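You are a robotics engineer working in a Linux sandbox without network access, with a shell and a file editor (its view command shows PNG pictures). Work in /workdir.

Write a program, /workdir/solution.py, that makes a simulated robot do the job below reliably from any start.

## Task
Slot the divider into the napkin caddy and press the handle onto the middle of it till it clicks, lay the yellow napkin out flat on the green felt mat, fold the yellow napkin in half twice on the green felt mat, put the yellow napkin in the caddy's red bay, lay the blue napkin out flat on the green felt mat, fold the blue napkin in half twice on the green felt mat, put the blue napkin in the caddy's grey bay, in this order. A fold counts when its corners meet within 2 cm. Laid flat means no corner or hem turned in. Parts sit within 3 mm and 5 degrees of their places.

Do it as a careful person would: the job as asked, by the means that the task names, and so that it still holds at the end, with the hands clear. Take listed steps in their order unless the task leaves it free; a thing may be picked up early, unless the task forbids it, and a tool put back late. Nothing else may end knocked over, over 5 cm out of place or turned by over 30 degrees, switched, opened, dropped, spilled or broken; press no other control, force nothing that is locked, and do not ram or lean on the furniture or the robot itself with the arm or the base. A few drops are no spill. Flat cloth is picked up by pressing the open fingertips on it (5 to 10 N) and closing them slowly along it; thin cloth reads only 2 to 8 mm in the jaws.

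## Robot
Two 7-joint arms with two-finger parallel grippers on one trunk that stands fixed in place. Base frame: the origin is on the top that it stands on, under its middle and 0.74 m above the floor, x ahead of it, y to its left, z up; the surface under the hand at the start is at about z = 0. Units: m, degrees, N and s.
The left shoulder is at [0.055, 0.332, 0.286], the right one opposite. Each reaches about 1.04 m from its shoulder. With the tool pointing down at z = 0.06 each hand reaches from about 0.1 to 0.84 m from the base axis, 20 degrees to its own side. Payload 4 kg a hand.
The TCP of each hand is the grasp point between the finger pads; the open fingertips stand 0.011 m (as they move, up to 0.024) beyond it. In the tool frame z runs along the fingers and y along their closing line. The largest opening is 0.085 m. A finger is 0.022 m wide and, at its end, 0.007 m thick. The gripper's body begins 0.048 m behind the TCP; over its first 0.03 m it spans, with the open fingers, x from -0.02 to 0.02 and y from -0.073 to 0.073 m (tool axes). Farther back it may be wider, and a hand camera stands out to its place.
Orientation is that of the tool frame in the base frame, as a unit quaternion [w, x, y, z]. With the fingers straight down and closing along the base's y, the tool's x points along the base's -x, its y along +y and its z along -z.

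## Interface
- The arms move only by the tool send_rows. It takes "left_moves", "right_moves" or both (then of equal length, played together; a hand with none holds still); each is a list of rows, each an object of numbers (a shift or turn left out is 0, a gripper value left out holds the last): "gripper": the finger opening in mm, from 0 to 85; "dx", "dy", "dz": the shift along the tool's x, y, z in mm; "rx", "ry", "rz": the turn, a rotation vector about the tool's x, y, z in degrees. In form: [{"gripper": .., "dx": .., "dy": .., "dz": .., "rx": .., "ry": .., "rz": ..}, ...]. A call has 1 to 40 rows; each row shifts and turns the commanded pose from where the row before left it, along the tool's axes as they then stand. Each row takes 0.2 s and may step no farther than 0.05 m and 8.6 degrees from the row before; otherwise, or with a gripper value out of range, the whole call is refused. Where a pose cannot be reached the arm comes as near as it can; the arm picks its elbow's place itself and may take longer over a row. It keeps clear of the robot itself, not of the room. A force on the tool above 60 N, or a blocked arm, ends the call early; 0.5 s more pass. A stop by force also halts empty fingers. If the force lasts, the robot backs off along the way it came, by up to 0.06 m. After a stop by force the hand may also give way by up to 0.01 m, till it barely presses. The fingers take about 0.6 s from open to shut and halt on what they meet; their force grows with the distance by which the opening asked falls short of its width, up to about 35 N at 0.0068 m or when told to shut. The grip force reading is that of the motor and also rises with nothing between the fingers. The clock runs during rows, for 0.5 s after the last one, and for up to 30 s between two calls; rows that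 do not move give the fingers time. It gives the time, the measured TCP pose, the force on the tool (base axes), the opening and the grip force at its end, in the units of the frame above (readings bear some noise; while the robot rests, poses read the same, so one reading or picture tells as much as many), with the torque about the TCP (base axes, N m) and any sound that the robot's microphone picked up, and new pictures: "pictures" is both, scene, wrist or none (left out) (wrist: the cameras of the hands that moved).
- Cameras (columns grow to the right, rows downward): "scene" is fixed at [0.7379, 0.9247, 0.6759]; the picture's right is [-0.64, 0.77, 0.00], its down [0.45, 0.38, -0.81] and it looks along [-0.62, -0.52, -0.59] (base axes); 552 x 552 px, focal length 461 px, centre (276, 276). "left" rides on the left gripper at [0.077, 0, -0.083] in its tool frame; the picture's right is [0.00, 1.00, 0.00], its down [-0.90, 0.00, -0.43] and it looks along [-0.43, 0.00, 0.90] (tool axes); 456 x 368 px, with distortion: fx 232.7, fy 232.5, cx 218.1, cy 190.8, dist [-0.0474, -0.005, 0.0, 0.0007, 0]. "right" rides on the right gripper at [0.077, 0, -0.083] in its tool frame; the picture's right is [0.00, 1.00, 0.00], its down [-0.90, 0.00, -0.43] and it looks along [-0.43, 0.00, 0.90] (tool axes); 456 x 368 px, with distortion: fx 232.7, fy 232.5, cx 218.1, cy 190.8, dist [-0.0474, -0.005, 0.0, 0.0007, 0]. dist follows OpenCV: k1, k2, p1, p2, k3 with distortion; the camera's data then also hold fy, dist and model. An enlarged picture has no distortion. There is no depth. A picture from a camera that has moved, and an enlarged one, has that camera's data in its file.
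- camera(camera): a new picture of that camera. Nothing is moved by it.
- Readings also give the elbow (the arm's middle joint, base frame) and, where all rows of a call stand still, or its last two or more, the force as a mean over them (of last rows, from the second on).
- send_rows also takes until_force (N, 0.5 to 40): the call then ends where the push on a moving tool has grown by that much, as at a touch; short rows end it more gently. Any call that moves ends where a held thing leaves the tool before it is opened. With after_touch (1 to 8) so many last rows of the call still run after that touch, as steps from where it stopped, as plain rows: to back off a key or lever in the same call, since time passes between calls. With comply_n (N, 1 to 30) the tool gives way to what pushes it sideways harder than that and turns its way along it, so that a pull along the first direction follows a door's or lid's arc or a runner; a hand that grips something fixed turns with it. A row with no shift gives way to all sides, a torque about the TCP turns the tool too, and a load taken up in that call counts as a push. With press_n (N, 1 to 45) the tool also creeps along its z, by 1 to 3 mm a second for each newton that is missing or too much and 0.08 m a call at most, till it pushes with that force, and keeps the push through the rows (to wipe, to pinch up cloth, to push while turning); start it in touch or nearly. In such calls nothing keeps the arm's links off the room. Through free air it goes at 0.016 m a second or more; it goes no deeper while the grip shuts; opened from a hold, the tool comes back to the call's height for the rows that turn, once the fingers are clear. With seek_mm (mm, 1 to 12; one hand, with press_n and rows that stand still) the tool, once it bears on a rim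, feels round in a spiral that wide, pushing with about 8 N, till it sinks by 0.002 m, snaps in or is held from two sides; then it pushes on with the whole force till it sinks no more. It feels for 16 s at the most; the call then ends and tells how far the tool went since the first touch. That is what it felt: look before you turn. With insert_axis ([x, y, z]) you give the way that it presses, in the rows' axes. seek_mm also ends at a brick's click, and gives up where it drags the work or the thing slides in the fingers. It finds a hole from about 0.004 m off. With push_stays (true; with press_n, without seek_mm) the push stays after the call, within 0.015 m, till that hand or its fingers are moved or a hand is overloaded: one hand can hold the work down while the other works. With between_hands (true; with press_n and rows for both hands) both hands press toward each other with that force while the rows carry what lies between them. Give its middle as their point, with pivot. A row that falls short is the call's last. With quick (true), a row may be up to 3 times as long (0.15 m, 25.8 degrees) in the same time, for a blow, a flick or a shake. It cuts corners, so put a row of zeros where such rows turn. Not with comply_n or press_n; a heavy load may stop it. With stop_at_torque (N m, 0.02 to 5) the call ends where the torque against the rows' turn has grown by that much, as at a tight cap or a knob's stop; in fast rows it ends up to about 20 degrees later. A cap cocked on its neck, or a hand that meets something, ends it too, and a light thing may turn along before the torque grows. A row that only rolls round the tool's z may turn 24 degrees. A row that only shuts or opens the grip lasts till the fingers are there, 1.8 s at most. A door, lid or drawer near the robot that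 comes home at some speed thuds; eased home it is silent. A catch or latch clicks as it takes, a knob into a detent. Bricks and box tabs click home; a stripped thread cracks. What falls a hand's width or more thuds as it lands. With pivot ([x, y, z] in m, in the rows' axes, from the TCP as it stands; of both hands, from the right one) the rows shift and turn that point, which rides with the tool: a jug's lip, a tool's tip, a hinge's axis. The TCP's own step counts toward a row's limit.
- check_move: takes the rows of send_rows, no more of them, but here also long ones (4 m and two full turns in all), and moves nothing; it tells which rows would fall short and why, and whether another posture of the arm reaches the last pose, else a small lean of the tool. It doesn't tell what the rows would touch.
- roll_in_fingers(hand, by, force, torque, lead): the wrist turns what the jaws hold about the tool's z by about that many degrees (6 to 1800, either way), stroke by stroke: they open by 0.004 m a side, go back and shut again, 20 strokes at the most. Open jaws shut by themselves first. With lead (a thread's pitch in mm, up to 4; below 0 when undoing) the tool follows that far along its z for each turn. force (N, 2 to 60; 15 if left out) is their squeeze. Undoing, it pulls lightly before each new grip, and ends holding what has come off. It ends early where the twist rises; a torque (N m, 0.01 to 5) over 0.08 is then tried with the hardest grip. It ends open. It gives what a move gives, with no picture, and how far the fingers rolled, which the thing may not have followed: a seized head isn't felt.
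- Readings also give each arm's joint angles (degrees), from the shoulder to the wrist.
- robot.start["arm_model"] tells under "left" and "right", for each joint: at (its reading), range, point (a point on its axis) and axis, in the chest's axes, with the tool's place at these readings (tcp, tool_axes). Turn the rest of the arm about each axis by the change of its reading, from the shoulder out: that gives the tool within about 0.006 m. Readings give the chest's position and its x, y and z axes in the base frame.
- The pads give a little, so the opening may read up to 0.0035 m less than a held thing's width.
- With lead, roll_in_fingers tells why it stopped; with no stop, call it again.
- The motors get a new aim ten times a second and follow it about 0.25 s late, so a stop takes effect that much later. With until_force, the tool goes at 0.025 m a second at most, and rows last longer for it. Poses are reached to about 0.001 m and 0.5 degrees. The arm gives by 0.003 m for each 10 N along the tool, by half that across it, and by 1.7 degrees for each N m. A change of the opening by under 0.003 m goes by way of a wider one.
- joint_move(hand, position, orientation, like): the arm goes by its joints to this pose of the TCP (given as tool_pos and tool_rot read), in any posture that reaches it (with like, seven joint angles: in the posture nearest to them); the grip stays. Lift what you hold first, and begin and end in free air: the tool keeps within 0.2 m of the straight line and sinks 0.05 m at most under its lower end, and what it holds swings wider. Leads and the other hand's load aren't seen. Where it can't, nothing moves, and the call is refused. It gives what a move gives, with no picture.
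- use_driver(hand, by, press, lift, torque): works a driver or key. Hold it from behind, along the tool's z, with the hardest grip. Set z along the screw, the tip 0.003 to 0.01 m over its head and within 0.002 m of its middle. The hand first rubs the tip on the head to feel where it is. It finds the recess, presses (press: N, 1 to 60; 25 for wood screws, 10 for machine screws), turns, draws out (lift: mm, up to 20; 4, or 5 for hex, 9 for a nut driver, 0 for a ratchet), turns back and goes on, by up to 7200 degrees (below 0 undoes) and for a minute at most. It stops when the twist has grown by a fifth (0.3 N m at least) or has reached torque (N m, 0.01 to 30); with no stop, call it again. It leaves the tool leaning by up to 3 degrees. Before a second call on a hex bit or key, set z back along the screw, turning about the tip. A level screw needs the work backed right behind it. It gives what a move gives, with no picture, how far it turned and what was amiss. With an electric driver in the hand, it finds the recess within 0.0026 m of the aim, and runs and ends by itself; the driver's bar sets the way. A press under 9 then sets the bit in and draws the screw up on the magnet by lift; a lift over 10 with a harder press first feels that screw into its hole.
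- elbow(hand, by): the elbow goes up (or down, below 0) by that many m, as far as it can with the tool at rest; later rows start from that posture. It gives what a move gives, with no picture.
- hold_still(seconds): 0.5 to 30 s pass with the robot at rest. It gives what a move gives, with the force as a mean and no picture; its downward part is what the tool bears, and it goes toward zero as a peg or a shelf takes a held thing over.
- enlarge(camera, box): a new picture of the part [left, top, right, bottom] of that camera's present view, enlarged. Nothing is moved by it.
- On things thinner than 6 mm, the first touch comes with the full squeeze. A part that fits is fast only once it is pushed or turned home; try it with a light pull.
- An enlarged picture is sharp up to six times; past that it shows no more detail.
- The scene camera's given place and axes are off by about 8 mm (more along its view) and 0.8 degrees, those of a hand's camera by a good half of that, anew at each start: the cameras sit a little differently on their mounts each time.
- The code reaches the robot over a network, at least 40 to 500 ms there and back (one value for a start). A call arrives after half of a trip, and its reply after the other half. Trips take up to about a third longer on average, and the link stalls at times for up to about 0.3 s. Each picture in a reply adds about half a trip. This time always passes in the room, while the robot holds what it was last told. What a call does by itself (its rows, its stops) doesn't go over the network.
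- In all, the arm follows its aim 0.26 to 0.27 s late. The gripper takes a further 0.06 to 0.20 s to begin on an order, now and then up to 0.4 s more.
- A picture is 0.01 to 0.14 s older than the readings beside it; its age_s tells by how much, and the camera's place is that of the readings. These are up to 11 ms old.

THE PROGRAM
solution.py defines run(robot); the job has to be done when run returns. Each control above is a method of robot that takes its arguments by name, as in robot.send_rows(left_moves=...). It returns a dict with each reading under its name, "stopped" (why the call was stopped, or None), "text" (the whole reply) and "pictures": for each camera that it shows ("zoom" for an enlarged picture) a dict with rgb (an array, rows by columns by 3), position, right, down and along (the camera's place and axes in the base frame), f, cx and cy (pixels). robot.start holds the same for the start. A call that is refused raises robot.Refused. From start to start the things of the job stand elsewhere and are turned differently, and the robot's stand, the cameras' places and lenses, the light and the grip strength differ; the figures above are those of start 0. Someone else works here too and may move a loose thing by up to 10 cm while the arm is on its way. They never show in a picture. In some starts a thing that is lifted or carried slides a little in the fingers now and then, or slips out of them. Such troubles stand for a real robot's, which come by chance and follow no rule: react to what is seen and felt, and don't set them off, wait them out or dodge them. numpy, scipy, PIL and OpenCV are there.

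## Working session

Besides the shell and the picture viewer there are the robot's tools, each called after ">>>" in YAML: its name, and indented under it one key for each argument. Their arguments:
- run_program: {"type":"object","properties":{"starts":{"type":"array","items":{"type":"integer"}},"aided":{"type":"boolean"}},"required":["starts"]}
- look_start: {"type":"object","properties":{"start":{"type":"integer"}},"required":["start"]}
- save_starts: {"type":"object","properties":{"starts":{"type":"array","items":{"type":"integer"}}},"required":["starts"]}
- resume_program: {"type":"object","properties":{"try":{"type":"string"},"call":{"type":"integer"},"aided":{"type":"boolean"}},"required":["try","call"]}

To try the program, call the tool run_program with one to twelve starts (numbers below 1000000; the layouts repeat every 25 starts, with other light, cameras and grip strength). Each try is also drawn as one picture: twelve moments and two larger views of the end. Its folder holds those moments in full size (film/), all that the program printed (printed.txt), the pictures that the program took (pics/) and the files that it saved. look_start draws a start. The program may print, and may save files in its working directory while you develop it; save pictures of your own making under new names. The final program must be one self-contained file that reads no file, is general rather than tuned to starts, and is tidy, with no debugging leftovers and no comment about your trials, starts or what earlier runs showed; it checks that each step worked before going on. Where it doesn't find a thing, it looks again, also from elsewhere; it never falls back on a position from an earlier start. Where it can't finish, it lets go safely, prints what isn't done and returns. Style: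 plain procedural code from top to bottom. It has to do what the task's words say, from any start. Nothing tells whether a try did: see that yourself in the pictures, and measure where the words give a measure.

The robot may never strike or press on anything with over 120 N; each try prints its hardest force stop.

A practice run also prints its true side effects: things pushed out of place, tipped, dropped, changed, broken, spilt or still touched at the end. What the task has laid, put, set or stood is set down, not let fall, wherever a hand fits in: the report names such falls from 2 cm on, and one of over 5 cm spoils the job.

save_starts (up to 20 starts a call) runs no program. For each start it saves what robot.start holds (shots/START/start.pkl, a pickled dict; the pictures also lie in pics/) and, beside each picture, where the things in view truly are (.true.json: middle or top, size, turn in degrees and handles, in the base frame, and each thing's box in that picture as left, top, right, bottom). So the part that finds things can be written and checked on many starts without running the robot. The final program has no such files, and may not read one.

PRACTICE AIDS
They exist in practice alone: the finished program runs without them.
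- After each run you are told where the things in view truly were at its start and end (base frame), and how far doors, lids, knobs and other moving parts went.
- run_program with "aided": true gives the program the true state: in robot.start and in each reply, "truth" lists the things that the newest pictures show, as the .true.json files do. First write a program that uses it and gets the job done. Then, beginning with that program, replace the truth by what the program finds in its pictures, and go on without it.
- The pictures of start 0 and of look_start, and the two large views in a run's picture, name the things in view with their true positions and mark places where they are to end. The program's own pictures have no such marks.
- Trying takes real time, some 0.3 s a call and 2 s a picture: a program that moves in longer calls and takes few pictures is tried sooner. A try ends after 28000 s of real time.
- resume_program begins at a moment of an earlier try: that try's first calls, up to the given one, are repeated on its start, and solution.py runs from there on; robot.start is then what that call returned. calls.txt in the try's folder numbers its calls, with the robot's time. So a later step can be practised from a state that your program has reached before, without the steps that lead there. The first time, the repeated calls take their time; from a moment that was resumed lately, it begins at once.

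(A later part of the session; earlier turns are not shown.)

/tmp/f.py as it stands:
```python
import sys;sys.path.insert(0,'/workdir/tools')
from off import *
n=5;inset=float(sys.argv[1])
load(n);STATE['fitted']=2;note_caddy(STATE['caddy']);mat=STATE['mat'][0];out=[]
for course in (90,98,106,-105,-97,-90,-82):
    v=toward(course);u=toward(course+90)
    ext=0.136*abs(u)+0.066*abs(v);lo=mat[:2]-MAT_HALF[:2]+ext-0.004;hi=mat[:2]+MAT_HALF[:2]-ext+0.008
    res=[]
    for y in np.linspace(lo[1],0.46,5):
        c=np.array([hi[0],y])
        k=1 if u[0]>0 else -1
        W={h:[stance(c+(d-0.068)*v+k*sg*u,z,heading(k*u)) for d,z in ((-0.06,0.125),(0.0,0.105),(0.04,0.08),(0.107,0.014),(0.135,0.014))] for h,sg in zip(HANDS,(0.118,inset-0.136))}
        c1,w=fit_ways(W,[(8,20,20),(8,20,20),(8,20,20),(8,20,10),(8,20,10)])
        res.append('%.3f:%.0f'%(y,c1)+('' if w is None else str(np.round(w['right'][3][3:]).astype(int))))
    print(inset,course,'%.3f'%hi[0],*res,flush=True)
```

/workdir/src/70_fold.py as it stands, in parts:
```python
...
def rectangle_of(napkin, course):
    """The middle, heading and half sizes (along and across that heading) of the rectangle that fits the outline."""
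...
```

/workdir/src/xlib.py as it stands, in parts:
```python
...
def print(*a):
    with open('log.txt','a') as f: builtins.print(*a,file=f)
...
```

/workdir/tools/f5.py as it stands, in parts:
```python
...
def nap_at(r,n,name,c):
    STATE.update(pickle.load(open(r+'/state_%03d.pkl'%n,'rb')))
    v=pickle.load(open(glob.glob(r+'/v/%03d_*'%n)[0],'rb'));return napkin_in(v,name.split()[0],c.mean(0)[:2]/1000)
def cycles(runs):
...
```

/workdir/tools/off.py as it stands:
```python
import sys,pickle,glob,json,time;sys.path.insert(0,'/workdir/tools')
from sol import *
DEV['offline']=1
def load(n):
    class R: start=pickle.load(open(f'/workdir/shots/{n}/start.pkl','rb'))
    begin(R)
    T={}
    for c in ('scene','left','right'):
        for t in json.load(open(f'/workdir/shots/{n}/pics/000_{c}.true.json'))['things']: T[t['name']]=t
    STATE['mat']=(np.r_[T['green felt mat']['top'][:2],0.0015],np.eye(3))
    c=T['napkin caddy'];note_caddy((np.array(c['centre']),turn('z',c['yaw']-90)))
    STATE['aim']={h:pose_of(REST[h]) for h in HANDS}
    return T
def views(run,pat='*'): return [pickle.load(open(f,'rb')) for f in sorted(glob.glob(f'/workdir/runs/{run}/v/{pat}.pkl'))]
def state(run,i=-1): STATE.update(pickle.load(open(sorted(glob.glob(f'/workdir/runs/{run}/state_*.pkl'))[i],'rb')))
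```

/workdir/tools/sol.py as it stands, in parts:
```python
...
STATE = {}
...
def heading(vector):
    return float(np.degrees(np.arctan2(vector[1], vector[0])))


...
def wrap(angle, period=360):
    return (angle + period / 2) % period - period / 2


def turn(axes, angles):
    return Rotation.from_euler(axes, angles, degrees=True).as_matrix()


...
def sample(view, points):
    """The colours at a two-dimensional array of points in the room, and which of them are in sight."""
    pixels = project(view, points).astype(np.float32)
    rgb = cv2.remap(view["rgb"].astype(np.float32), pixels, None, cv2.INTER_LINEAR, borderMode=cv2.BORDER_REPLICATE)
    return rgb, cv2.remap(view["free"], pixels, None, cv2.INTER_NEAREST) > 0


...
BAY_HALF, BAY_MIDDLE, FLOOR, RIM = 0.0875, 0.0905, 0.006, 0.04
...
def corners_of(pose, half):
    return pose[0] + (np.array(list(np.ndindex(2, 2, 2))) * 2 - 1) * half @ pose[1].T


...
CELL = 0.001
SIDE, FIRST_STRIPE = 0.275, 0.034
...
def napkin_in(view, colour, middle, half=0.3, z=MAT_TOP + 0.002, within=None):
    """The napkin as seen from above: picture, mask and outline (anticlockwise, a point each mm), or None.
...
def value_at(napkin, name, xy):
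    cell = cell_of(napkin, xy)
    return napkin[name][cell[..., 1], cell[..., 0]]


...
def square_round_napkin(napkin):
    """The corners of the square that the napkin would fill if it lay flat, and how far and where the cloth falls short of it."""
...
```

View /workdir/view/a.png

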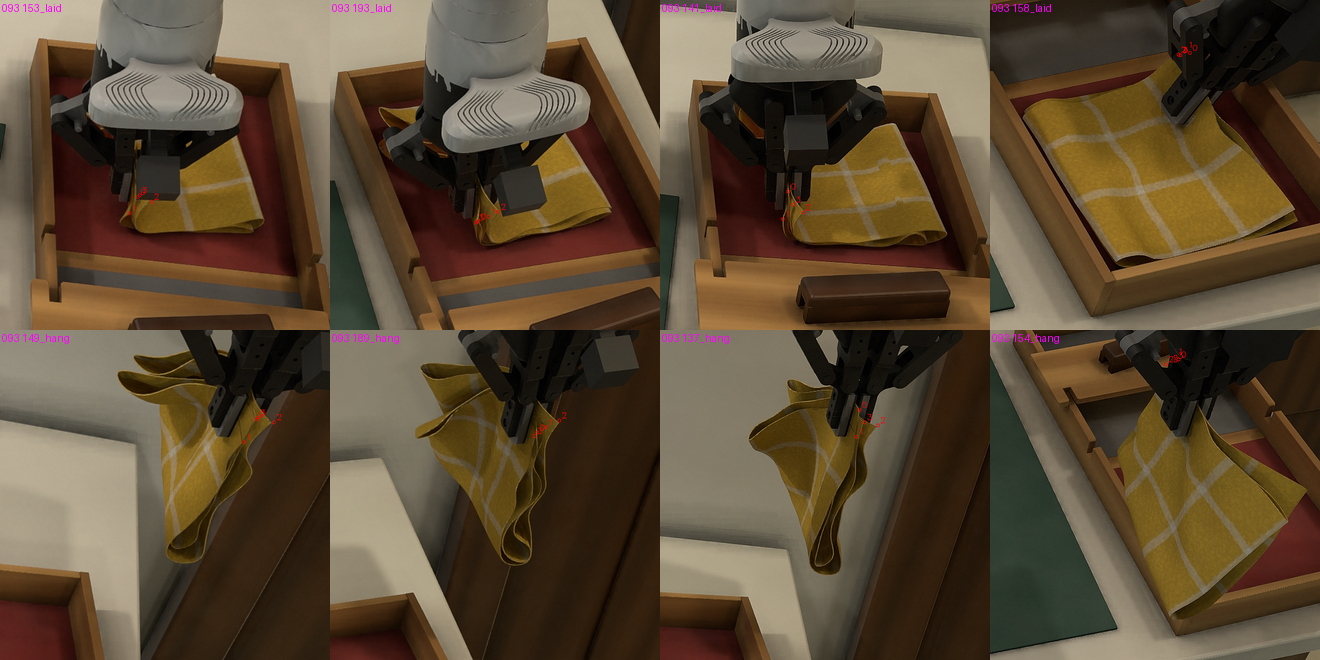

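```bash
cd /workdir && cat > /tmp/v5.py <<'E'
import sys; sys.path.insert(0,'/workdir/tools')
from f5 import *
rows=[]
for c in cycles(['074','075','086','087','093']):
    if 'F2' not in c: continue
    n,f=c['F1'];nap=nap_at(c['r'],n,c['name'],f-[0,66,0])
    middle,course,half=rectangle_of(nap,0);axes=turn('z',course)[:2,:2].T
    ins=np.arange(0.022,0.07,CELL);o=[]
    for sx in (1,-1):
        P=value_at(nap,'paleness',middle+((half-np.stack(np.meshgrid(ins,ins),-1))*[sx,1])@axes)
        o+=[1000*(ins[ndimage.gaussian_filter1d(P.mean(a),2).argmax()]-FIRST_STRIPE) for a in (0,1)]
    Q=(nap['outline']-middle)@axes.T*1000
    w=[np.ptp(Q[abs(Q[:,0]-x)<6,1]) for x in (105,-115)]
    mx=lambda k:max(np.linalg.norm(a-b) for a in c[k][1] for b in c[k][1]) if k in c else 0
    rows.append((mx('BAY'),'%s %s L %3d,%3d R %3d,%3d | inset L %3d %3d R %3d %3d | w %d %d len %d ang %4.1f| F2 %d BAY %d'%(c['id'],c['cls'],*(f[0]-f[1])[:2],*(f[3]-f[2])[:2],*o,*w,2000*half[0],course,mx('F2'),mx('BAY'))))
for r in sorted(rows): print(r[1])
E
python3 /tmp/v5.py; diff <(sed -n '/^def second_fold/,$p' exp/old_fold3.py) <(sed -n '/^def second_fold/,$p' src/70_fold.py) | grep '^<'; ls exp
```

```text
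939y e L   4,  3 R   7,  1 | inset L   0   7 R   6   7 | w 133 134 len 271 ang -1.5| F2 12 BAY 0
969y e L   3,  5 R   5,  0 | inset L   3   7 R   3   8 | w 136 136 len 272 ang -1.7| F2 6 BAY 7
978y o L   3,  6 R   0,  0 | inset L   5   0 R   3   3 | w 131 132 len 273 ang -0.5| F2 9 BAY 8
1000y e L  -1, 11 R   1,  3 | inset L   0   2 R   8   0 | w 124 132 len 271 ang -1.2| F2 13 BAY 12
902y e L   5,  3 R   8,  0 | inset L  -1   1 R  11   2 | w 132 134 len 275 ang  0.1| F2 18 BAY 12
940y o L  -1,  7 R   0, -2 | inset L  -2   7 R   9   7 | w 131 135 len 272 ang -0.0| F2 9 BAY 12
924y e L   3,  8 R   4,  1 | inset L   6   8 R   5   9 | w 136 137 len 277 ang -1.8| F2 13 BAY 13
964y e L   5,  4 R  10,  5 | inset L  -3   0 R  13   2 | w 130 130 len 273 ang -1.8| F2 10 BAY 13
962y e L   1,  8 R   7, -1 | inset L  -3   3 R  10   2 | w 131 136 len 272 ang -1.6| F2 13 BAY 13
992y o L  -8,  9 R   1,  2 | inset L  -2   6 R   8   7 | w 126 132 len 270 ang -0.2| F2 14 BAY 13
980y e L  -2, 11 R   1, -3 | inset L   0   1 R  10   1 | w 133 133 len 273 ang -1.9| F2 16 BAY 13
944y o L  -2, 15 R  -6, -1 | inset L   0   8 R   6   8 | w 137 138 len 272 ang -0.6| F2 15 BAY 13
983y e L  14,  2 R  11, -2 | inset L  -4   1 R  11   2 | w 129 133 len 272 ang -1.5| F2 8 BAY 14
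991y e L  -3,  2 R   3,  2 | inset L  -5   2 R  10   1 | w 132 133 len 268 ang -1.0| F2 11 BAY 14
973y o L   5,  4 R   0, -1 | inset L   3   2 R   2   5 | w 131 133 len 271 ang -0.5| F2 9 BAY 14
905y e L   3,  8 R   8,  1 | inset L   0   1 R  12   2 | w 132 135 len 276 ang -2.3| F2 12 BAY 15
903y o L   3,  3 R   5, -2 | inset L  -4   7 R   9   8 | w 132 136 len 270 ang -0.7| F2 12 BAY 15
984y o L -10, 11 R -14,-16 | inset L   4   7 R   7  20 | w 136 134 len 277 ang -0.8| F2 19 BAY 16
995y e L  10,  2 R   6, -4 | inset L  -6   3 R  10   1 | w 126 133 len 266 ang -3.7| F2 15 BAY 16
974y o L   1,  7 R  -4,  0 | inset L   1   7 R   7   8 | w 137 137 len 274 ang -0.5| F2 9 BAY 18
970y e L  19,  7 R  10,  8 | inset L -11   1 R  14   2 | w 130 130 len 270 ang -1.7| F2 17 BAY 19
990y o L   0,  8 R  -5, -2 | inset L  -1   8 R   9   9 | w 131 136 len 271 ang  0.4| F2 6 BAY 19
900y e L   4,  9 R   8,  1 | inset L   2   6 R   5   7 | w 132 137 len 271 ang -1.8| F2 18 BAY 19
965y o L   1,  7 R  -2,  5 | inset L  -1   7 R   9   8 | w 130 132 len 272 ang  1.9| F2 16 BAY 19
975y e L  20,  2 R   6,  1 | inset L  -1   0 R  10   1 | w 128 131 len 275 ang -0.9| F2 16 BAY 20
966y o L   5, 13 R  -3, -2 | inset L   1   7 R   8   9 | w 137 135 len 273 ang -0.9| F2 19 BAY 20
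932y e L   9,  1 R   6,  1 | inset L  -3   2 R  11   3 | w 130 131 len 271 ang -1.0| F2 11 BAY 20
929y e L   8,  0 R  12,  2 | inset L  -9   1 R  12   2 | w 131 133 len 269 ang -3.0| F2 15 BAY 20
987y e L  10,  7 R   9, -1 | inset L  -2   1 R  11   3 | w 131 135 len 274 ang -2.1| F2 11 BAY 21
988y o L  -6,  5 R -13,-14 | inset L   0   7 R   6  20 | w 134 132 len 270 ang  0.3| F2 18 BAY 21
945y e L  18,  3 R   9,  0 | inset L  -4   2 R  12   1 | w 125 132 len 273 ang -2.2| F2 17 BAY 22
1001y e L  10,  2 R   6,  2 | inset L  -4   1 R  11   2 | w 131 130 len 272 ang -2.3| F2 13 BAY 22
938y o L   6, 13 R  -4,  3 | inset L   2   2 R   3   2 | w 124 131 len 270 ang -0.2| F2 15 BAY 22
967y o L  -1,  5 R  -6,  0 | inset L   5   2 R   0   2 | w 132 132 len 271 ang -1.3| F2 8 BAY 24
921y e L   8,  0 R  10,  4 | inset L  -3   2 R  11   2 | w 131 133 len 272 ang -0.3| F2 27 BAY 26
994y o L  -8, 18 R -12,  1 | inset L   3   7 R   7   7 | w 136 138 len 275 ang -0.3| F2 24 BAY 27
911y o L   1, 12 R   2,  2 | inset L  -1   7 R  10   8 | w 136 138 len 273 ang -0.1| F2 25 BAY 27
989y e L  17,  9 R   5,  1 | inset L   3   7 R   4   6 | w 129 133 len 273 ang -2.0| F2 16 BAY 30
982y e L   2, -1 R   5,  3 | inset L   4   7 R   5   8 | w 134 137 len 273 ang -0.4| F2 36 BAY 33
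993y o L -16,  5 R  -9,-27 | inset L   8  10 R   7  33 | w 132 127 len 279 ang  1.7| F2 32 BAY 35
908y o L  -1, 13 R  -3,  1 | inset L   2   2 R   2   2 | w 126 131 len 269 ang -0.2| F2 27 BAY 38
942y o L  -7,  8 R  -7, -5 | inset L   2   6 R   8  10 | w 129 135 len 276 ang -1.9| F2 12 BAY 149
<         wanted = [by_lower_tip(end - (back, 0), z, pitch, mm) + (0, 0, 0, twist, 0, 0) for back, z, pitch, mm, twist in arc]
<     lift_from_edge(middle[1], [(front + 0.02, 0.06, 45), (front + 0.02, 0.16, 30)])
<     edge = end[0] - front
<     arc = [(edge - 0.03, hang + 0.025, 0, 0, 0), (edge - 0.035, hang - 0.06, 0, 0, 20), (edge + 0.03, hang - 0.062, 8, 0, 20),
<            (edge + 0.11, hang - 0.093, 18, 0, 10), (0.164, hang - 0.118, 25, 0, 0)]
<     end = front_end(colour, end + 0.005) + (-0.006, 0.003)
<     arc = [(0.145, 0.1, 25, 0, 0), (0.085, 0.085, 30, 0, 0), (depth + 0.012, 0.04, 40, 0, 0), (depth, 0.016, 45, 0, 0),
<            (depth, 0.016, 45, 24, 0), (-0.02, 0.015, 45, 24, 0), (-0.03, 0.06, 45, 24, 0)]
<     """The middle of a napkin's bay, and the way along the divider that leads away from the robot."""
<     return middle[:2] + (1 if colour == "yellow" else -1) * BAY_MIDDLE * axes[:2, 0], np.sign(axes[1, 1]) * axes[:2, 1]
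<     bay, out = bay_of(colour)
<     yaw = heading(out) + 90
<     return planned({"left": [stance(bay + s * out + OFF_MIDDLE * toward(yaw), z, yaw, -pitch * out) for s, z, pitch in STOWING_ARC]},
<     flips = [180 * (abs(wrap(above[3])) < 90)]
<     lift_from_edge(push_to_edge(colour, napkin)[1] + OFF_MIDDLE, lift, flips)
all.py
c1.py
c2.py
c3.py
c4.py
common.py
e1.py
e10.py
e11.py
e12.py
e13.py
e14.py
e15.py
e2.py
e3.py
e4.py
e5.py
e6.py
e7.py
e8.py
e9.py
f1.py
f2.py
f3.py
g1.py
g2.py
go.py
i1.py
k.py
old_cloth.py
old_common.py
old_fold.py
old_fold2.py
old_fold3.py
old_spread.py
p1.py
r1.py
r2.py
r3.py
r4.py
s1.py
s2.py
s3.py
s4.py
t1.py
t2.py
u1.py
```

```bash
cd /workdir && for r in runs/07[6-9]* runs/08[0-5]* runs/08[89]* runs/09[0-2]*; do echo -n "$(basename $r) "; grep -hE "RESUMED|NOTE" $r/log.txt 2>/dev/null | sed 's/.*RESUMED .*runs.//; s/.*NOTE //' | tr '\n' '|' | cut -c1-250; echo; done; for f in r3 r4 u1 t1; do echo "# $f"; cat exp/$f.py | cut -c1-220; done
```

```text
076_start931 075_start931/state_077.pkl|

077_start931 075_start931/state_077.pkl|

078_start931 075_start931/state_077.pkl|

079_start931 075_start931/state_077.pkl|again 0.0|

080_start931 075_start931/state_077.pkl|

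081_start931 075_start931/state_077.pkl|

082_start931 075_start931/state_077.pkl|

083_start931 075_start931/state_077.pkl|

084_start931 075_start931/state_077.pkl|

085_start931 075_start931/state_077.pkl|

088_start969 086_start969/state_113.pkl|F2@116 6|rect 141 137 g4 b12|before 6 w84.7 0,4,7 -1,-1,4 2,0,6 0,-1,7|pinch 14 w7.6 -5,7,6 0,-3,4 4,-2,6 0,0,6|lift 57 w1.6 -1,12,49 -15,6,51 1,-9,4 15,-8,5|BAY 90|F2@135 90|rect 127 158 g23 b22|rect 127 158 g23|

089_start969 086_start969/state_113.pkl|F2@116 6|rect 141 137 g4 b13|before 6 w84.8 0,4,7 -1,-1,4 2,0,6 0,-1,7|pinch 24 w4.8 -11,10,5 2,-5,4 7,-4,5 1,0,7|lift 54 w4.0 9,32,89 -10,-12,66 -4,-9,60 5,-9,61|hang 52 w3.6 26,-5,85 -19,10,66 -1,4,58 -4,-8,59|laid 75 w4.

090_start969 086_start969/state_113.pkl|F2@116 6|rect 141 137 g4 b13|before 6 w84.8 0,4,7 -1,-1,4 2,0,6 0,-1,7|pinch 8 w5.3 0,5,6 -2,-3,4 3,-1,5 -1,-1,6|lift 26 w4.9 -6,11,76 4,-12,70 6,-7,63 -4,7,78|hang 40 w4.1 9,-12,76 -8,12,54 -11,8,48 11,-7,75|laid 41 w3.4 1

091_start969 086_start969/state_113.pkl|F2@116 6|rect 141 137 g4 b13|ov 19 17 21 19|end -1 2 136|end 14 2 139|PU 7 ov 29 27 31 29|end 4 2 138|W 0.0033|H 10 0.0028|L 10|rect 136 137 g3 b13|end 12 -5,-5,10 2,1,7 2,3,9 0,0,9|

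092_start969 086_start969/state_113.pkl|F2@116 6|rect 141 137 g4 b13|ov 18 16 21 19|end -3 2 137|end 17 1 139|PU 9 ov 31 27 30 30|end 7 1 139|W 0.0044|H 9 0.0038|L 8|rect 133 137 g17 b11|end 7 -3,-2,10 0,0,7 2,2,9 0,0,9|

# r3
def second_fold(colour, napkin):
    def ways_along(arc, slacks, yaws=None):
        w=[by_lower_tip(end - (back, 0), *rest) for back, *rest in arc]
        for s,y in zip(w,yaws or []): s[3]+=y
        return planned({"left": w}, slacks, [180 * (present("left")[3] < 0)])
    middle, _, half = rectangle_of(napkin, 0)
    end, front = np.array([STATE["mat"][0][0] + 0.163, middle[1]]), STATE["front"]
    depth = middle[0] - half[0] + SIDE + 0.003 - front - CLAMP_GAP
    hang = SIDE - depth;e=end[0]-front
    c=np.array(DEV['truth'][colour+' napkin']['own_corners']);R=sorted(np.argsort(c[:,0])[:2],key=lambda k:DEV['flatc'][k,0])
    lift_from_edge(middle[1], [(front + 0.02, 0.06, 45), (front + 0.02, 0.16, 30)])
    def comb(d,p=0): return [(e-0.03,hang+0.025,min(p,27),0),(e-0.035,hang-d,p,0),(e+0.03,hang-d-0.002,max(p,8),0),(e+0.11,hang-max(d+0.01,0.06+0.55*d),max(p,18),0),(0.164,hang-0.118,max(p,25),0)]
    V={'A':([(-0.036,hang+0.02,0,0),(-0.036, hang, 0, 0), (0.024, hang - 0.012, 5, 0), (0.074, hang - 0.03, 12, 0), (0.164, hang - 0.118, 25, 0)],None),
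       'B':(comb(0.05),None),'C':(comb(0.11),None),'D':(comb(0.06),[0,20,20,10]),'E':(comb(0.06),[0,-20,-20,-10]),'F':(comb(0.06,33),None)}
    order=list('ABCDEF');order=order[VAR%6:]+order[:VAR%6]
    for k in order+order[::-1][1:]+order[-1:]+['Z']:
        if k!='Z' and STATE['reply']['t']>545: continue
        arc,yaws=V.get(k,V['B']);ways=ways_along(arc,[(0,5,5)]*5,yaws)
        move(stages(ways,0,1),step=0.025,settle=4)
        move(stages(ways,1,3),step=0.015,settle=0)
        if k==order[0]: dev_snap("strip", present("left")[:3] - 0.12 * UP, 0.16)
        move(stages(ways,3),step=0.015);check_hold(ways)
        seen=front_end(colour,end);c=1000*np.array(DEV['truth'][colour+' napkin']['own_corners']);dev_log('LAY',k,*(c[R[0]]-c[R[1]])[:2].round().astype(int),*(c[R].mean(0)[:2]-1000*end).round().astype(int))
    end = seen + (-0.005, 0.002)
    arc = [(0.145, 0.1, 25, 0), (0.085, 0.085, 30, 0), (depth + 0.012, 0.04, 40, 0), (depth, 0.016, 45, 0),
           (depth, 0.016, 45, 24), (-0.02, 0.015, 45, 24), (-0.03, 0.06, 45, 24)]
    ways = ways_along(arc, [(0, 5, 5)] * 3 + [(0, 0, 0)] * 4)
    move(stages(ways, 0, 4), step=0.015)
    check_hold(ways)
    move(stages(ways, 4, 5), step=0.005, grip=(0, 24))
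    move(stages(ways, 5), step=0.015, settle=0)
    return end - (0.066, 0)
ff=first_fold
def first_fold(square):
    DEV['flatc']=np.array(DEV['truth'][DEV['colour']+' napkin']['own_corners']);return ff(square)
def run(robot):
    robot=DevRobot(robot);DEV['until']=440;begin(robot)
    try:
        succeeds(survey);t=DEV['truth']['caddy handle'];c=t['centre'];g=bay_of('blue')[0]
        try:
            w=fit_ways({'left':[stance(c,z,t['yaw']) for z in (0.12,0.01,0.12)]+[stance(g,z,t['yaw']) for z in (0.12,0.052,0.13)]},[(0,10,0)]*6)[1]
            travel({'left':w['left'][0]},grip=45,settle=0);move(stages(w,1,2),step=0.025);set_grip(['left'],0);move(stages(w,2,5));let_go(stages(w,5),45)
        except Exception: dev_error();clear_hands()
        STATE['fitted']=2;note_caddy(STATE['caddy'])
        for colour in NAPKINS: fold_and_stow(colour);DEV['until']-=150*(STATE['reply']['t']>300)
    except Exception: dev_error()
# r4
def zs():
    snapshot('scene');return np.array(DEV['truth'][DEV['colour']+' napkin']['own_corners'])
ff=first_fold
def first_fold(square):
    C=zs()
    for i in np.argsort(-C[:,2])[:2]:
        log=[]
        for press,rows in ((5,2),(20,2),(35,12)):
            C=zs();c=square[np.linalg.norm(square-C[i,:2],axis=1).argmin()];log.append(int(1000*C[i,2]))
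            if C[i,2]<0.0075: break
            inn=unit(square.mean(0)-c);hand='left' if c[1]>square[:,1].mean() else 'right'
            cost,w=fit_ways({hand:[stance(c+k*inn,z,heading(inn)) for k,z in ((0.005,MAT_TOP),(0.03,0.06),(0.02,0.016))]},[(40,8,5),(40,20,15),(40,10,8)])
            if cost>100: log.append('x');break
            travel({hand:w[hand][1],OTHER[hand]:REST[OTHER[hand]]},grip=0,settle=0);move({hand:[w[hand][2],w[hand][0]+[0,0,.003,0,0,0]]},step=0.012)
            press_down(w,press);send({hand:[{'dz':0.0}]*rows},press_n=press);shift([hand],0.06*UP,step=0.02)
        else: log.append(int(1000*zs()[i,2]))
        if len(log)>1: dev_log('NOTE','IRON',*log)
    return ff(square)
lb=look_into_bay
def look_into_bay(colour):
    nap=lb(colour)
    try:
        bay,out=bay_of(colour);c=bay+0.06*out+0.06*toward(heading(out)+90)
        for a in (45,0):
            d=toward(heading(out)+a)
            S=np.array([stance((0,0),0,h,11*toward(h)+42*d) for h in range(-180,180,15)]);pos,rot=pose_of(S)
            sight=rot@[-np.sin(np.radians(11)),0,np.cos(np.radians(11))];S[:,:3]=np.r_[c,0]-0.32*sight-(pos+rot@CAMERA_AT)
            try: travel({'left':easiest('left',S,np.where(S[:,2]>0.09,0,np.inf))},settle=4);close_up('left',square_round(bay,0.1,FLOOR))
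            except Setback: dev_error()
        close_up('scene',square_round(bay,0.1,FLOOR))
    except Exception: dev_error()
    return nap
def run(robot):
    robot=DevRobot(robot);DEV['until']=480;begin(robot)
    try:
        succeeds(survey);t=DEV['truth']['caddy handle'];c=t['centre'];g=bay_of('blue')[0]
        try:
            w=fit_ways({'left':[stance(c,z,t['yaw']) for z in (0.12,0.01,0.12)]+[stance(g,z,t['yaw']) for z in (0.12,0.052,0.13)]},[(0,10,0)]*6)[1]
            travel({'left':w['left'][0]},grip=45,settle=0);move(stages(w,1,2),step=0.025);set_grip(['left'],0);move(stages(w,2,5));let_go(stages(w,5),45)
        except Exception: dev_error();clear_hands()
        STATE['fitted']=2;note_caddy(STATE['caddy'])
        for colour in NAPKINS: fold_and_stow(colour);DEV['until']-=150*(STATE['reply']['t']>300)
    except Exception: dev_error()
# u1
def run(robot):
    robot=DevRobot(robot);begin(robot)
    k=int(robot.start['pictures']['scene']['rgb'].sum());DEV['until']=250;DEV['flip']=k//2%3==0
    try:
        survey();dev_mark('survey');blue=int(k%2 and DEV['truth']['yellow napkin']['centre'][1]>0.13);dev_log('blue',blue);dev_log('NOTE','flip',int(DEV['flip']))
        STATE['fitted']=2;note_caddy(STATE['caddy'])
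        if blue: dump_yellow();DEV['until']+=15
        lay_flat(NAPKINS[blue]);dev_mark('flat')
    except Exception: dev_error()
# t1
BITE=[0.032,0.045][VAR%2]
STOWING_ARC = [(-0.135, 0.2, 0), (-0.135, 0.135, 0), (-0.06, 0.11, 8), (0.015, 0.06, 16), (0.05, 0.022, 16), (0.06, 0.014, 12), (0.058, 0.05, 8), (0.05, 0.12, 0)]
def rel(tag,p,half=0.1):
    dev_snap(tag,p,half);c=np.array(DEV['truth'][DEV['colour']+' napkin']['own_corners'])*1000
    dev_log('NOTE',tag,dev_pairs(DEV['colour'])[-1],'w%.1f'%(1000*opening('left')),*['%d,%d,%d'%tuple(q) for q in c-c.mean(0)*[1,1,0]])
def plan_stowing(colour, flips):
    bay, out = bay_of(colour)
    return planned({"left": [stance(bay + s * out, z, heading(out) - 90, -pitch * out) for s, z, pitch in STOWING_ARC]},
                   [(5, 10, 16)] * 3 + [(0, 6, 8)] * 5, flips)
def stow(colour,napkin):
    middle, course, half = rectangle_of(napkin, 0)
    along=toward(course);width=BITE+0.013;hold=middle+(BITE-half[0])*along
    rel('before',middle)
    above = plan_stowing(colour, (0, 180))["left"][0]
    flips = [180 * (abs(wrap(above[3])) > 90)]
    wanted=[stance(hold-width/2*along,z,course+90) for z in (MAT_TOP,0.07)]+[stance(hold+s*along,z,course+90) for s,z in ((0,MAT_TOP),(0.02,0.07),(0.07,0.14),(0.08,0.2))]
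    ways=planned({'left':wanted},[(0,18,0),(0,18,5),(0,18,0)]+[(5,18,10)]*3,flips)
    touch_down(ways,1000*width,6)
    move({'left':[present('left',ways['left'][0][3])+np.r_[(width/2-0.002)*along,0,0,0,0]]},step=0.002,grip=(1000*width,0),press_n=6,settle=3)
    rel('pinch',middle)
    move(stages(ways,3),step=0.018,settle=4)
    rel('lift',present('left')[:3]-0.07*UP)
    travel({"left": above}, step=0.025, settle=4)
    rel('hang',present('left')[:3]-0.07*UP);dev_mark('hang')
    check_hold(["left"])
    ways = plan_stowing(colour, flips)
    move(stages(ways, 0, -2), step=0.015)
    rel('laid',np.r_[bay_of(colour)[0],0.02],0.12)
    let_go(stages(ways, -2),20)
    nap=look_into_bay(colour);dev_bay(colour,nap);lies_folded(nap,2,-90);rel('end',np.r_[bay_of(colour)[0],0.02],0.12)
    raise TimeoutError
def run(robot):
    robot=DevRobot(robot);dev_resume(robot)
    colour='blue' if 'memory blue' in STATE else 'yellow';DEV['until']=robot.start['t']-95
    try: fold_and_stow(colour);dev_mark('stowed')
    except Exception: dev_error()
```

```bash
cd /workdir && cat > /tmp/v6.py <<'E'
import sys; sys.path.insert(0,'/workdir/tools')
from f5 import *
out=[]
for c in cycles(['071','072','073','074','075','086','087','093']):
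    try: nap=nap_at(c['r'],c['flat'][0],c['name'],c['flat'][1])
    except Exception as e: continue
    sq,gap,_=square_round_napkin(nap);a=wrap(heading(sq[1]-sq[0]),90)
    u=np.arange(-0.125,0.1251,CELL)
    P=value_at(nap,'paleness',sq.mean(0)+np.stack(np.meshgrid(u,u),-1)@turn('z',a)[:2,:2].T)
    ph=[np.angle(P.mean(ax)@np.exp(2j*np.pi*u/0.05))*50/2/np.pi for ax in (0,1)]
    out.append('%s%s %.1f %.1f%s'%(c['id'][-1],c['cls'],*ph,'' if (ph[0]*ph[1]>0)==(c['cls']=='o') else '*'))
print(' | '.join(sorted(out)))
E
python3 /tmp/v6.py
```

```text
bo -2.4 -2.6 | ye -0.5 1.3 | ye -1.1 3.9 | ye -1.8 2.2 | ye -1.8 2.3 | ye -2.0 2.4 | ye -2.2 1.9 | ye -2.2 2.0 | ye -2.2 2.3 | ye -2.3 2.3 | ye -2.3 3.3 | ye -2.4 2.5 | ye -2.4 2.9 | ye -2.5 1.7 | ye -2.5 2.8 | ye -2.5 3.2 | ye -2.6 2.2 | ye -2.6 2.2 | ye -2.6 2.3 | ye -2.6 2.8 | ye -2.7 1.9 | ye -2.7 2.6 | ye -2.7 2.6 | ye -2.7 2.7 | ye -2.8 2.2 | ye -2.8 2.4 | ye -2.8 2.5 | ye -2.9 2.7 | ye -2.9 2.9 | ye -2.9 3.7 | ye -2.9 3.8 | ye -3.1 2.3 | ye -3.2 2.7 | ye -3.3 2.2 | ye -3.3 2.7 | ye -3.3 2.9 | ye 2.6 -2.9 | ye 2.7 -3.1 | ye 2.7 -3.2 | ye 2.9 -3.7 | ye 3.3 -2.8 | ye 3.3 -3.0 | ye 3.3 -3.5 | ye 3.3 -3.9 | ye 3.6 -2.9 | ye 3.6 -3.1 | ye 3.6 -3.5 | ye 3.8 -4.2 | yo -1.1 -3.2 | yo -1.8 -2.2 | yo -2.1 -3.4 | yo -2.1 -4.1 | yo -2.3 -2.9 | yo -2.4 -2.9 | yo -2.4 -4.1 | yo -2.5 -4.2 | yo -2.6 -3.7 | yo -3.1 -3.6 | yo -3.3 -3.8 | yo -3.3 -4.0 | yo 2.3 1.9 | yo 2.5 2.7 | yo 2.6 2.1 | yo 2.6 2.5 | yo 2.7 2.0 | yo 2.7 2.4 | yo 2.7 2.6 | yo 2.7 2.6 | yo 2.8 1.6 | yo 2.8 2.2 | yo 2.9 2.0 | yo 2.9 2.4 | yo 2.9 2.5 | yo 2.9 2.5 | yo 2.9 2.6 | yo 2.9 2.6 | yo 3.0 1.8 | yo 3.0 2.1 | yo 3.0 2.6 | yo 3.2 1.9 | yo 3.2 2.0 | yo 3.3 1.9 | yo 3.4 2.6 | yo 3.5 3.1 | yo 3.6 1.6 | yo 3.6 2.5 | yo 3.6 2.7 | yo 3.7 1.2 | yo 3.7 2.5 | yo 4.0 3.3
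```

```bash
cd /workdir && cat exp/common.py | cut -c1-260; cat > /tmp/v7.py <<'E'
import sys; sys.path.insert(0,'/workdir/tools')
from f5 import *
D=[]
for c in cycles(sys.argv[1:]):
    if 'F2' not in c: continue
    col=c['name'].split()[0]
    nap=nap_at(c['r'],c['flat'][0],c['name'],c['flat'][1])
    sq,gap,_=square_round_napkin(nap);a=wrap(heading(sq[1]-sq[0]),90)
    u=np.arange(-0.125,0.1251,CELL)
    P=value_at(nap,'paleness',sq.mean(0)+np.stack(np.meshgrid(u,u),-1)@turn('z',a)[:2,:2].T)
    ph=[np.sign(P.mean(ax)@np.sin(2*np.pi*u/0.05))*0.0028 for ax in (0,1)]
    first=np.array([0.038-ph[1],0.038+ph[0]])
    for k in ('F2','BAY'):
        if k not in c: continue
        n,f=c[k];STATE.update(pickle.load(open(c['r']+'/state_%03d.pkl'%n,'rb')))
        fs=[g for g in sorted(glob.glob(c['r']+'/v/*')) if int(g.split('/')[-1][:3])<=n and ('look' in g and '_left_' in g or k=='F2')]
        if k=='BAY' and c['r'].split('/')[-1][:3]=='075': continue
        v=pickle.load(open(fs[-1],'rb'));course=0
        if k=='F2': nap=napkin_in(v,col,f.mean(0)[:2]/1000-0.066)
        else:
            m,ax=STATE['caddy'];bay=m[:2]+BAY_MIDDLE*ax[:2,0];course=heading(ax[:2,1]*np.sign((f.mean(0)[:2]/1000-bay)@ax[:2,1]))
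            nap=napkin_in(v,col,bay,0.2,FLOOR+0.004,corners_of((np.r_[bay,FLOOR],ax),np.array([BAY_HALF-0.002,BAY_HALF-0.002,0])))
        if nap is None: continue
        D.append((c['id'],c['cls'],k,f,first,course,nap,v))
pickle.dump(D,open('/tmp/D.pkl','wb'));print(len(D))
E
python3 /tmp/v7.py 074 075 086 087 093
```

```text
def top(tag,near=None,side=True):
    colour=DEV['colour']
    nap=look_at_napkin(colour,STATE['mat'][0][:2] if near is None else near);dev_napkin(tag,nap,colour,tips=[])
    if side: dev_snap('side',np.r_[nap['middle'],0.0],0.05+0.3*np.ptp(nap['outline'],axis=0).max())
    c=np.array(dev_truth(colour+' napkin',tag)['own_corners']);dev_log('PAIRS',sorted(int(1000*np.linalg.norm(c[i]-c[j])) for i in range(4) for j in range(i)),*rectangle_of(nap,0));dev_mark(tag)
    return nap
def which():
    snapshot('scene');DEV['colour']=min(NAPKINS,key=lambda c:np.linalg.norm(DEV['truth'].get(c+' napkin',{'centre':[9,9,9]})['centre']-STATE['mat'][0]))
def dump_yellow():
    snapshot('scene');c=DEV['truth']['yellow napkin']['centre'];to=STATE['caddy'][0][:2]+(0.03,0.06)
    ways=fit_ways({'left':[stance(c,z,0) for z in (0.003,0.1,0.32)]+[stance((0.36,0.5),0.34,0),stance(to,0.34,0),stance(to,0.14,0)]},[(40,20,0)]+[(40,20,20)]*5)[1]
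    pinch(ways,70,8);move(stages(ways,1));set_grip(['left'],85)
75
```

```bash
cd /workdir && cat > /tmp/v8.py <<'E'
import sys; sys.path.insert(0,'/workdir/tools')
from f5 import *
D=pickle.load(open('/tmp/D.pkl','rb'));rows=[];ims=[]
for id,cls,k,f,first,course,nap,v in D:
    middle,course,half=rectangle_of(nap,course);axes=turn('z',course)[:2,:2].T
    T=(f[:,:2]/1000-middle)@axes.T
    if T[:,1].mean()<0: axes=axes*[[1],[-1]];T=T*[1,-1]
    T=1000*(T-half);Q=1000*((nap['outline']-middle)@axes.T-half)
    mx=lambda P:max(np.linalg.norm(a-b) for a in P for b in P)
    if mx(f)>60: continue
    A,B=Q[(Q@(1,0.4)).argmax()],Q[(Q@(0.4,1)).argmax()]
    ins=np.arange(0.022,0.07,CELL);al=np.arange(0.012,0.034,CELL);C=[]
    for a in (0,1):
        G=np.stack(np.meshgrid(ins,al),-1)[...,::1-2*a]
        C.append(-1000*(ins[ndimage.gaussian_filter1d(value_at(nap,'paleness',middle+(half-G)@axes).mean(0),2).argmax()]-first[a]))
    C=np.array(C)
    rows.append((mx(f),'%s %s %s 3d %d xy %d est %d (AB %d)  C %d,%d L0 %d,%d'%(id,cls,k,mx(f),mx(T),mx([A,B,C]),mx([A,B]),*C,*T[0]),mx(T),mx([A,B,C])))
    u=np.arange(-0.055,0.015,0.0005);G=middle+(half+np.stack(np.meshgrid(u,u),-1))@axes
    im=np.clip(sample(v,np.dstack([G,np.full(G.shape[:2],0.008)]))[0]*1.3,0,255).astype(np.uint8).copy()
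    off=(A+B)/2-(T[(T@(1,.4)).argmax()]+T[(T@(.4,1)).argmax()])/2
    for p,col in zip(T+off,((255,0,0),(255,0,255),(0,255,255),(0,0,255))): cv2.circle(im,tuple(int(x) for x in (p+55)*2),2,col,-1)
    cv2.putText(im,'%s%s %d/%d'%(id[:-1],k[0],mx(f),mx([A,B,C])),(2,12),0,0.42,(0,0,0));ims.append((mx(f),im))
R=np.array([(r[0],r[2],r[3]) for r in rows]);print(np.corrcoef(R.T).round(2))
print(' '.join('%d/%d/%d'%tuple(r) for r in R[R[:,0].argsort()]))
ims=[i for _,i in sorted(ims,key=lambda t:-t[0])][:36]
cv2.imwrite('/workdir/view/a.png',np.vstack([np.hstack(ims[i:i+9]) for i in range(0,36,9)])[:,:,::-1])
E
python3 /tmp/v8.py
```

```text
[[1.   0.95 0.59]
 [0.95 1.   0.63]
 [0.59 0.63 1.  ]]
6/6/7 6/6/5 7/7/7 8/8/8 8/8/8 8/7/7 9/9/10 9/9/13 9/9/9 9/9/10 10/10/5 11/11/7 11/10/7 11/10/8 12/12/13 12/10/2 12/12/8 12/12/5 12/10/14 12/12/4 13/13/8 13/12/15 13/10/8 13/8/1 13/13/16 13/13/2 13/13/18 13/12/13 13/13/10 14/12/15 14/8/5 14/13/11 14/11/8 15/15/6 15/15/2 15/11/9 15/15/11 15/14/15 15/15/2 16/15/9 16/14/12 16/9/13 16/16/10 16/11/8 16/15/13 17/14/2 17/14/2 18/15/14 18/18/13 18/18/12 18/18/12 19/19/19 19/19/3 19/15/12 19/19/9 19/18/12 20/20/6 20/11/11 21/21/5 21/21/13 22/21/22 24/24/23 24/16/13 25/25/26 26/26/17 27/27/28 27/27/27 27/27/15 27/27/15 30/19/7 32/32/15 33/33/29 35/34/22 36/35/11 38/38/25
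```

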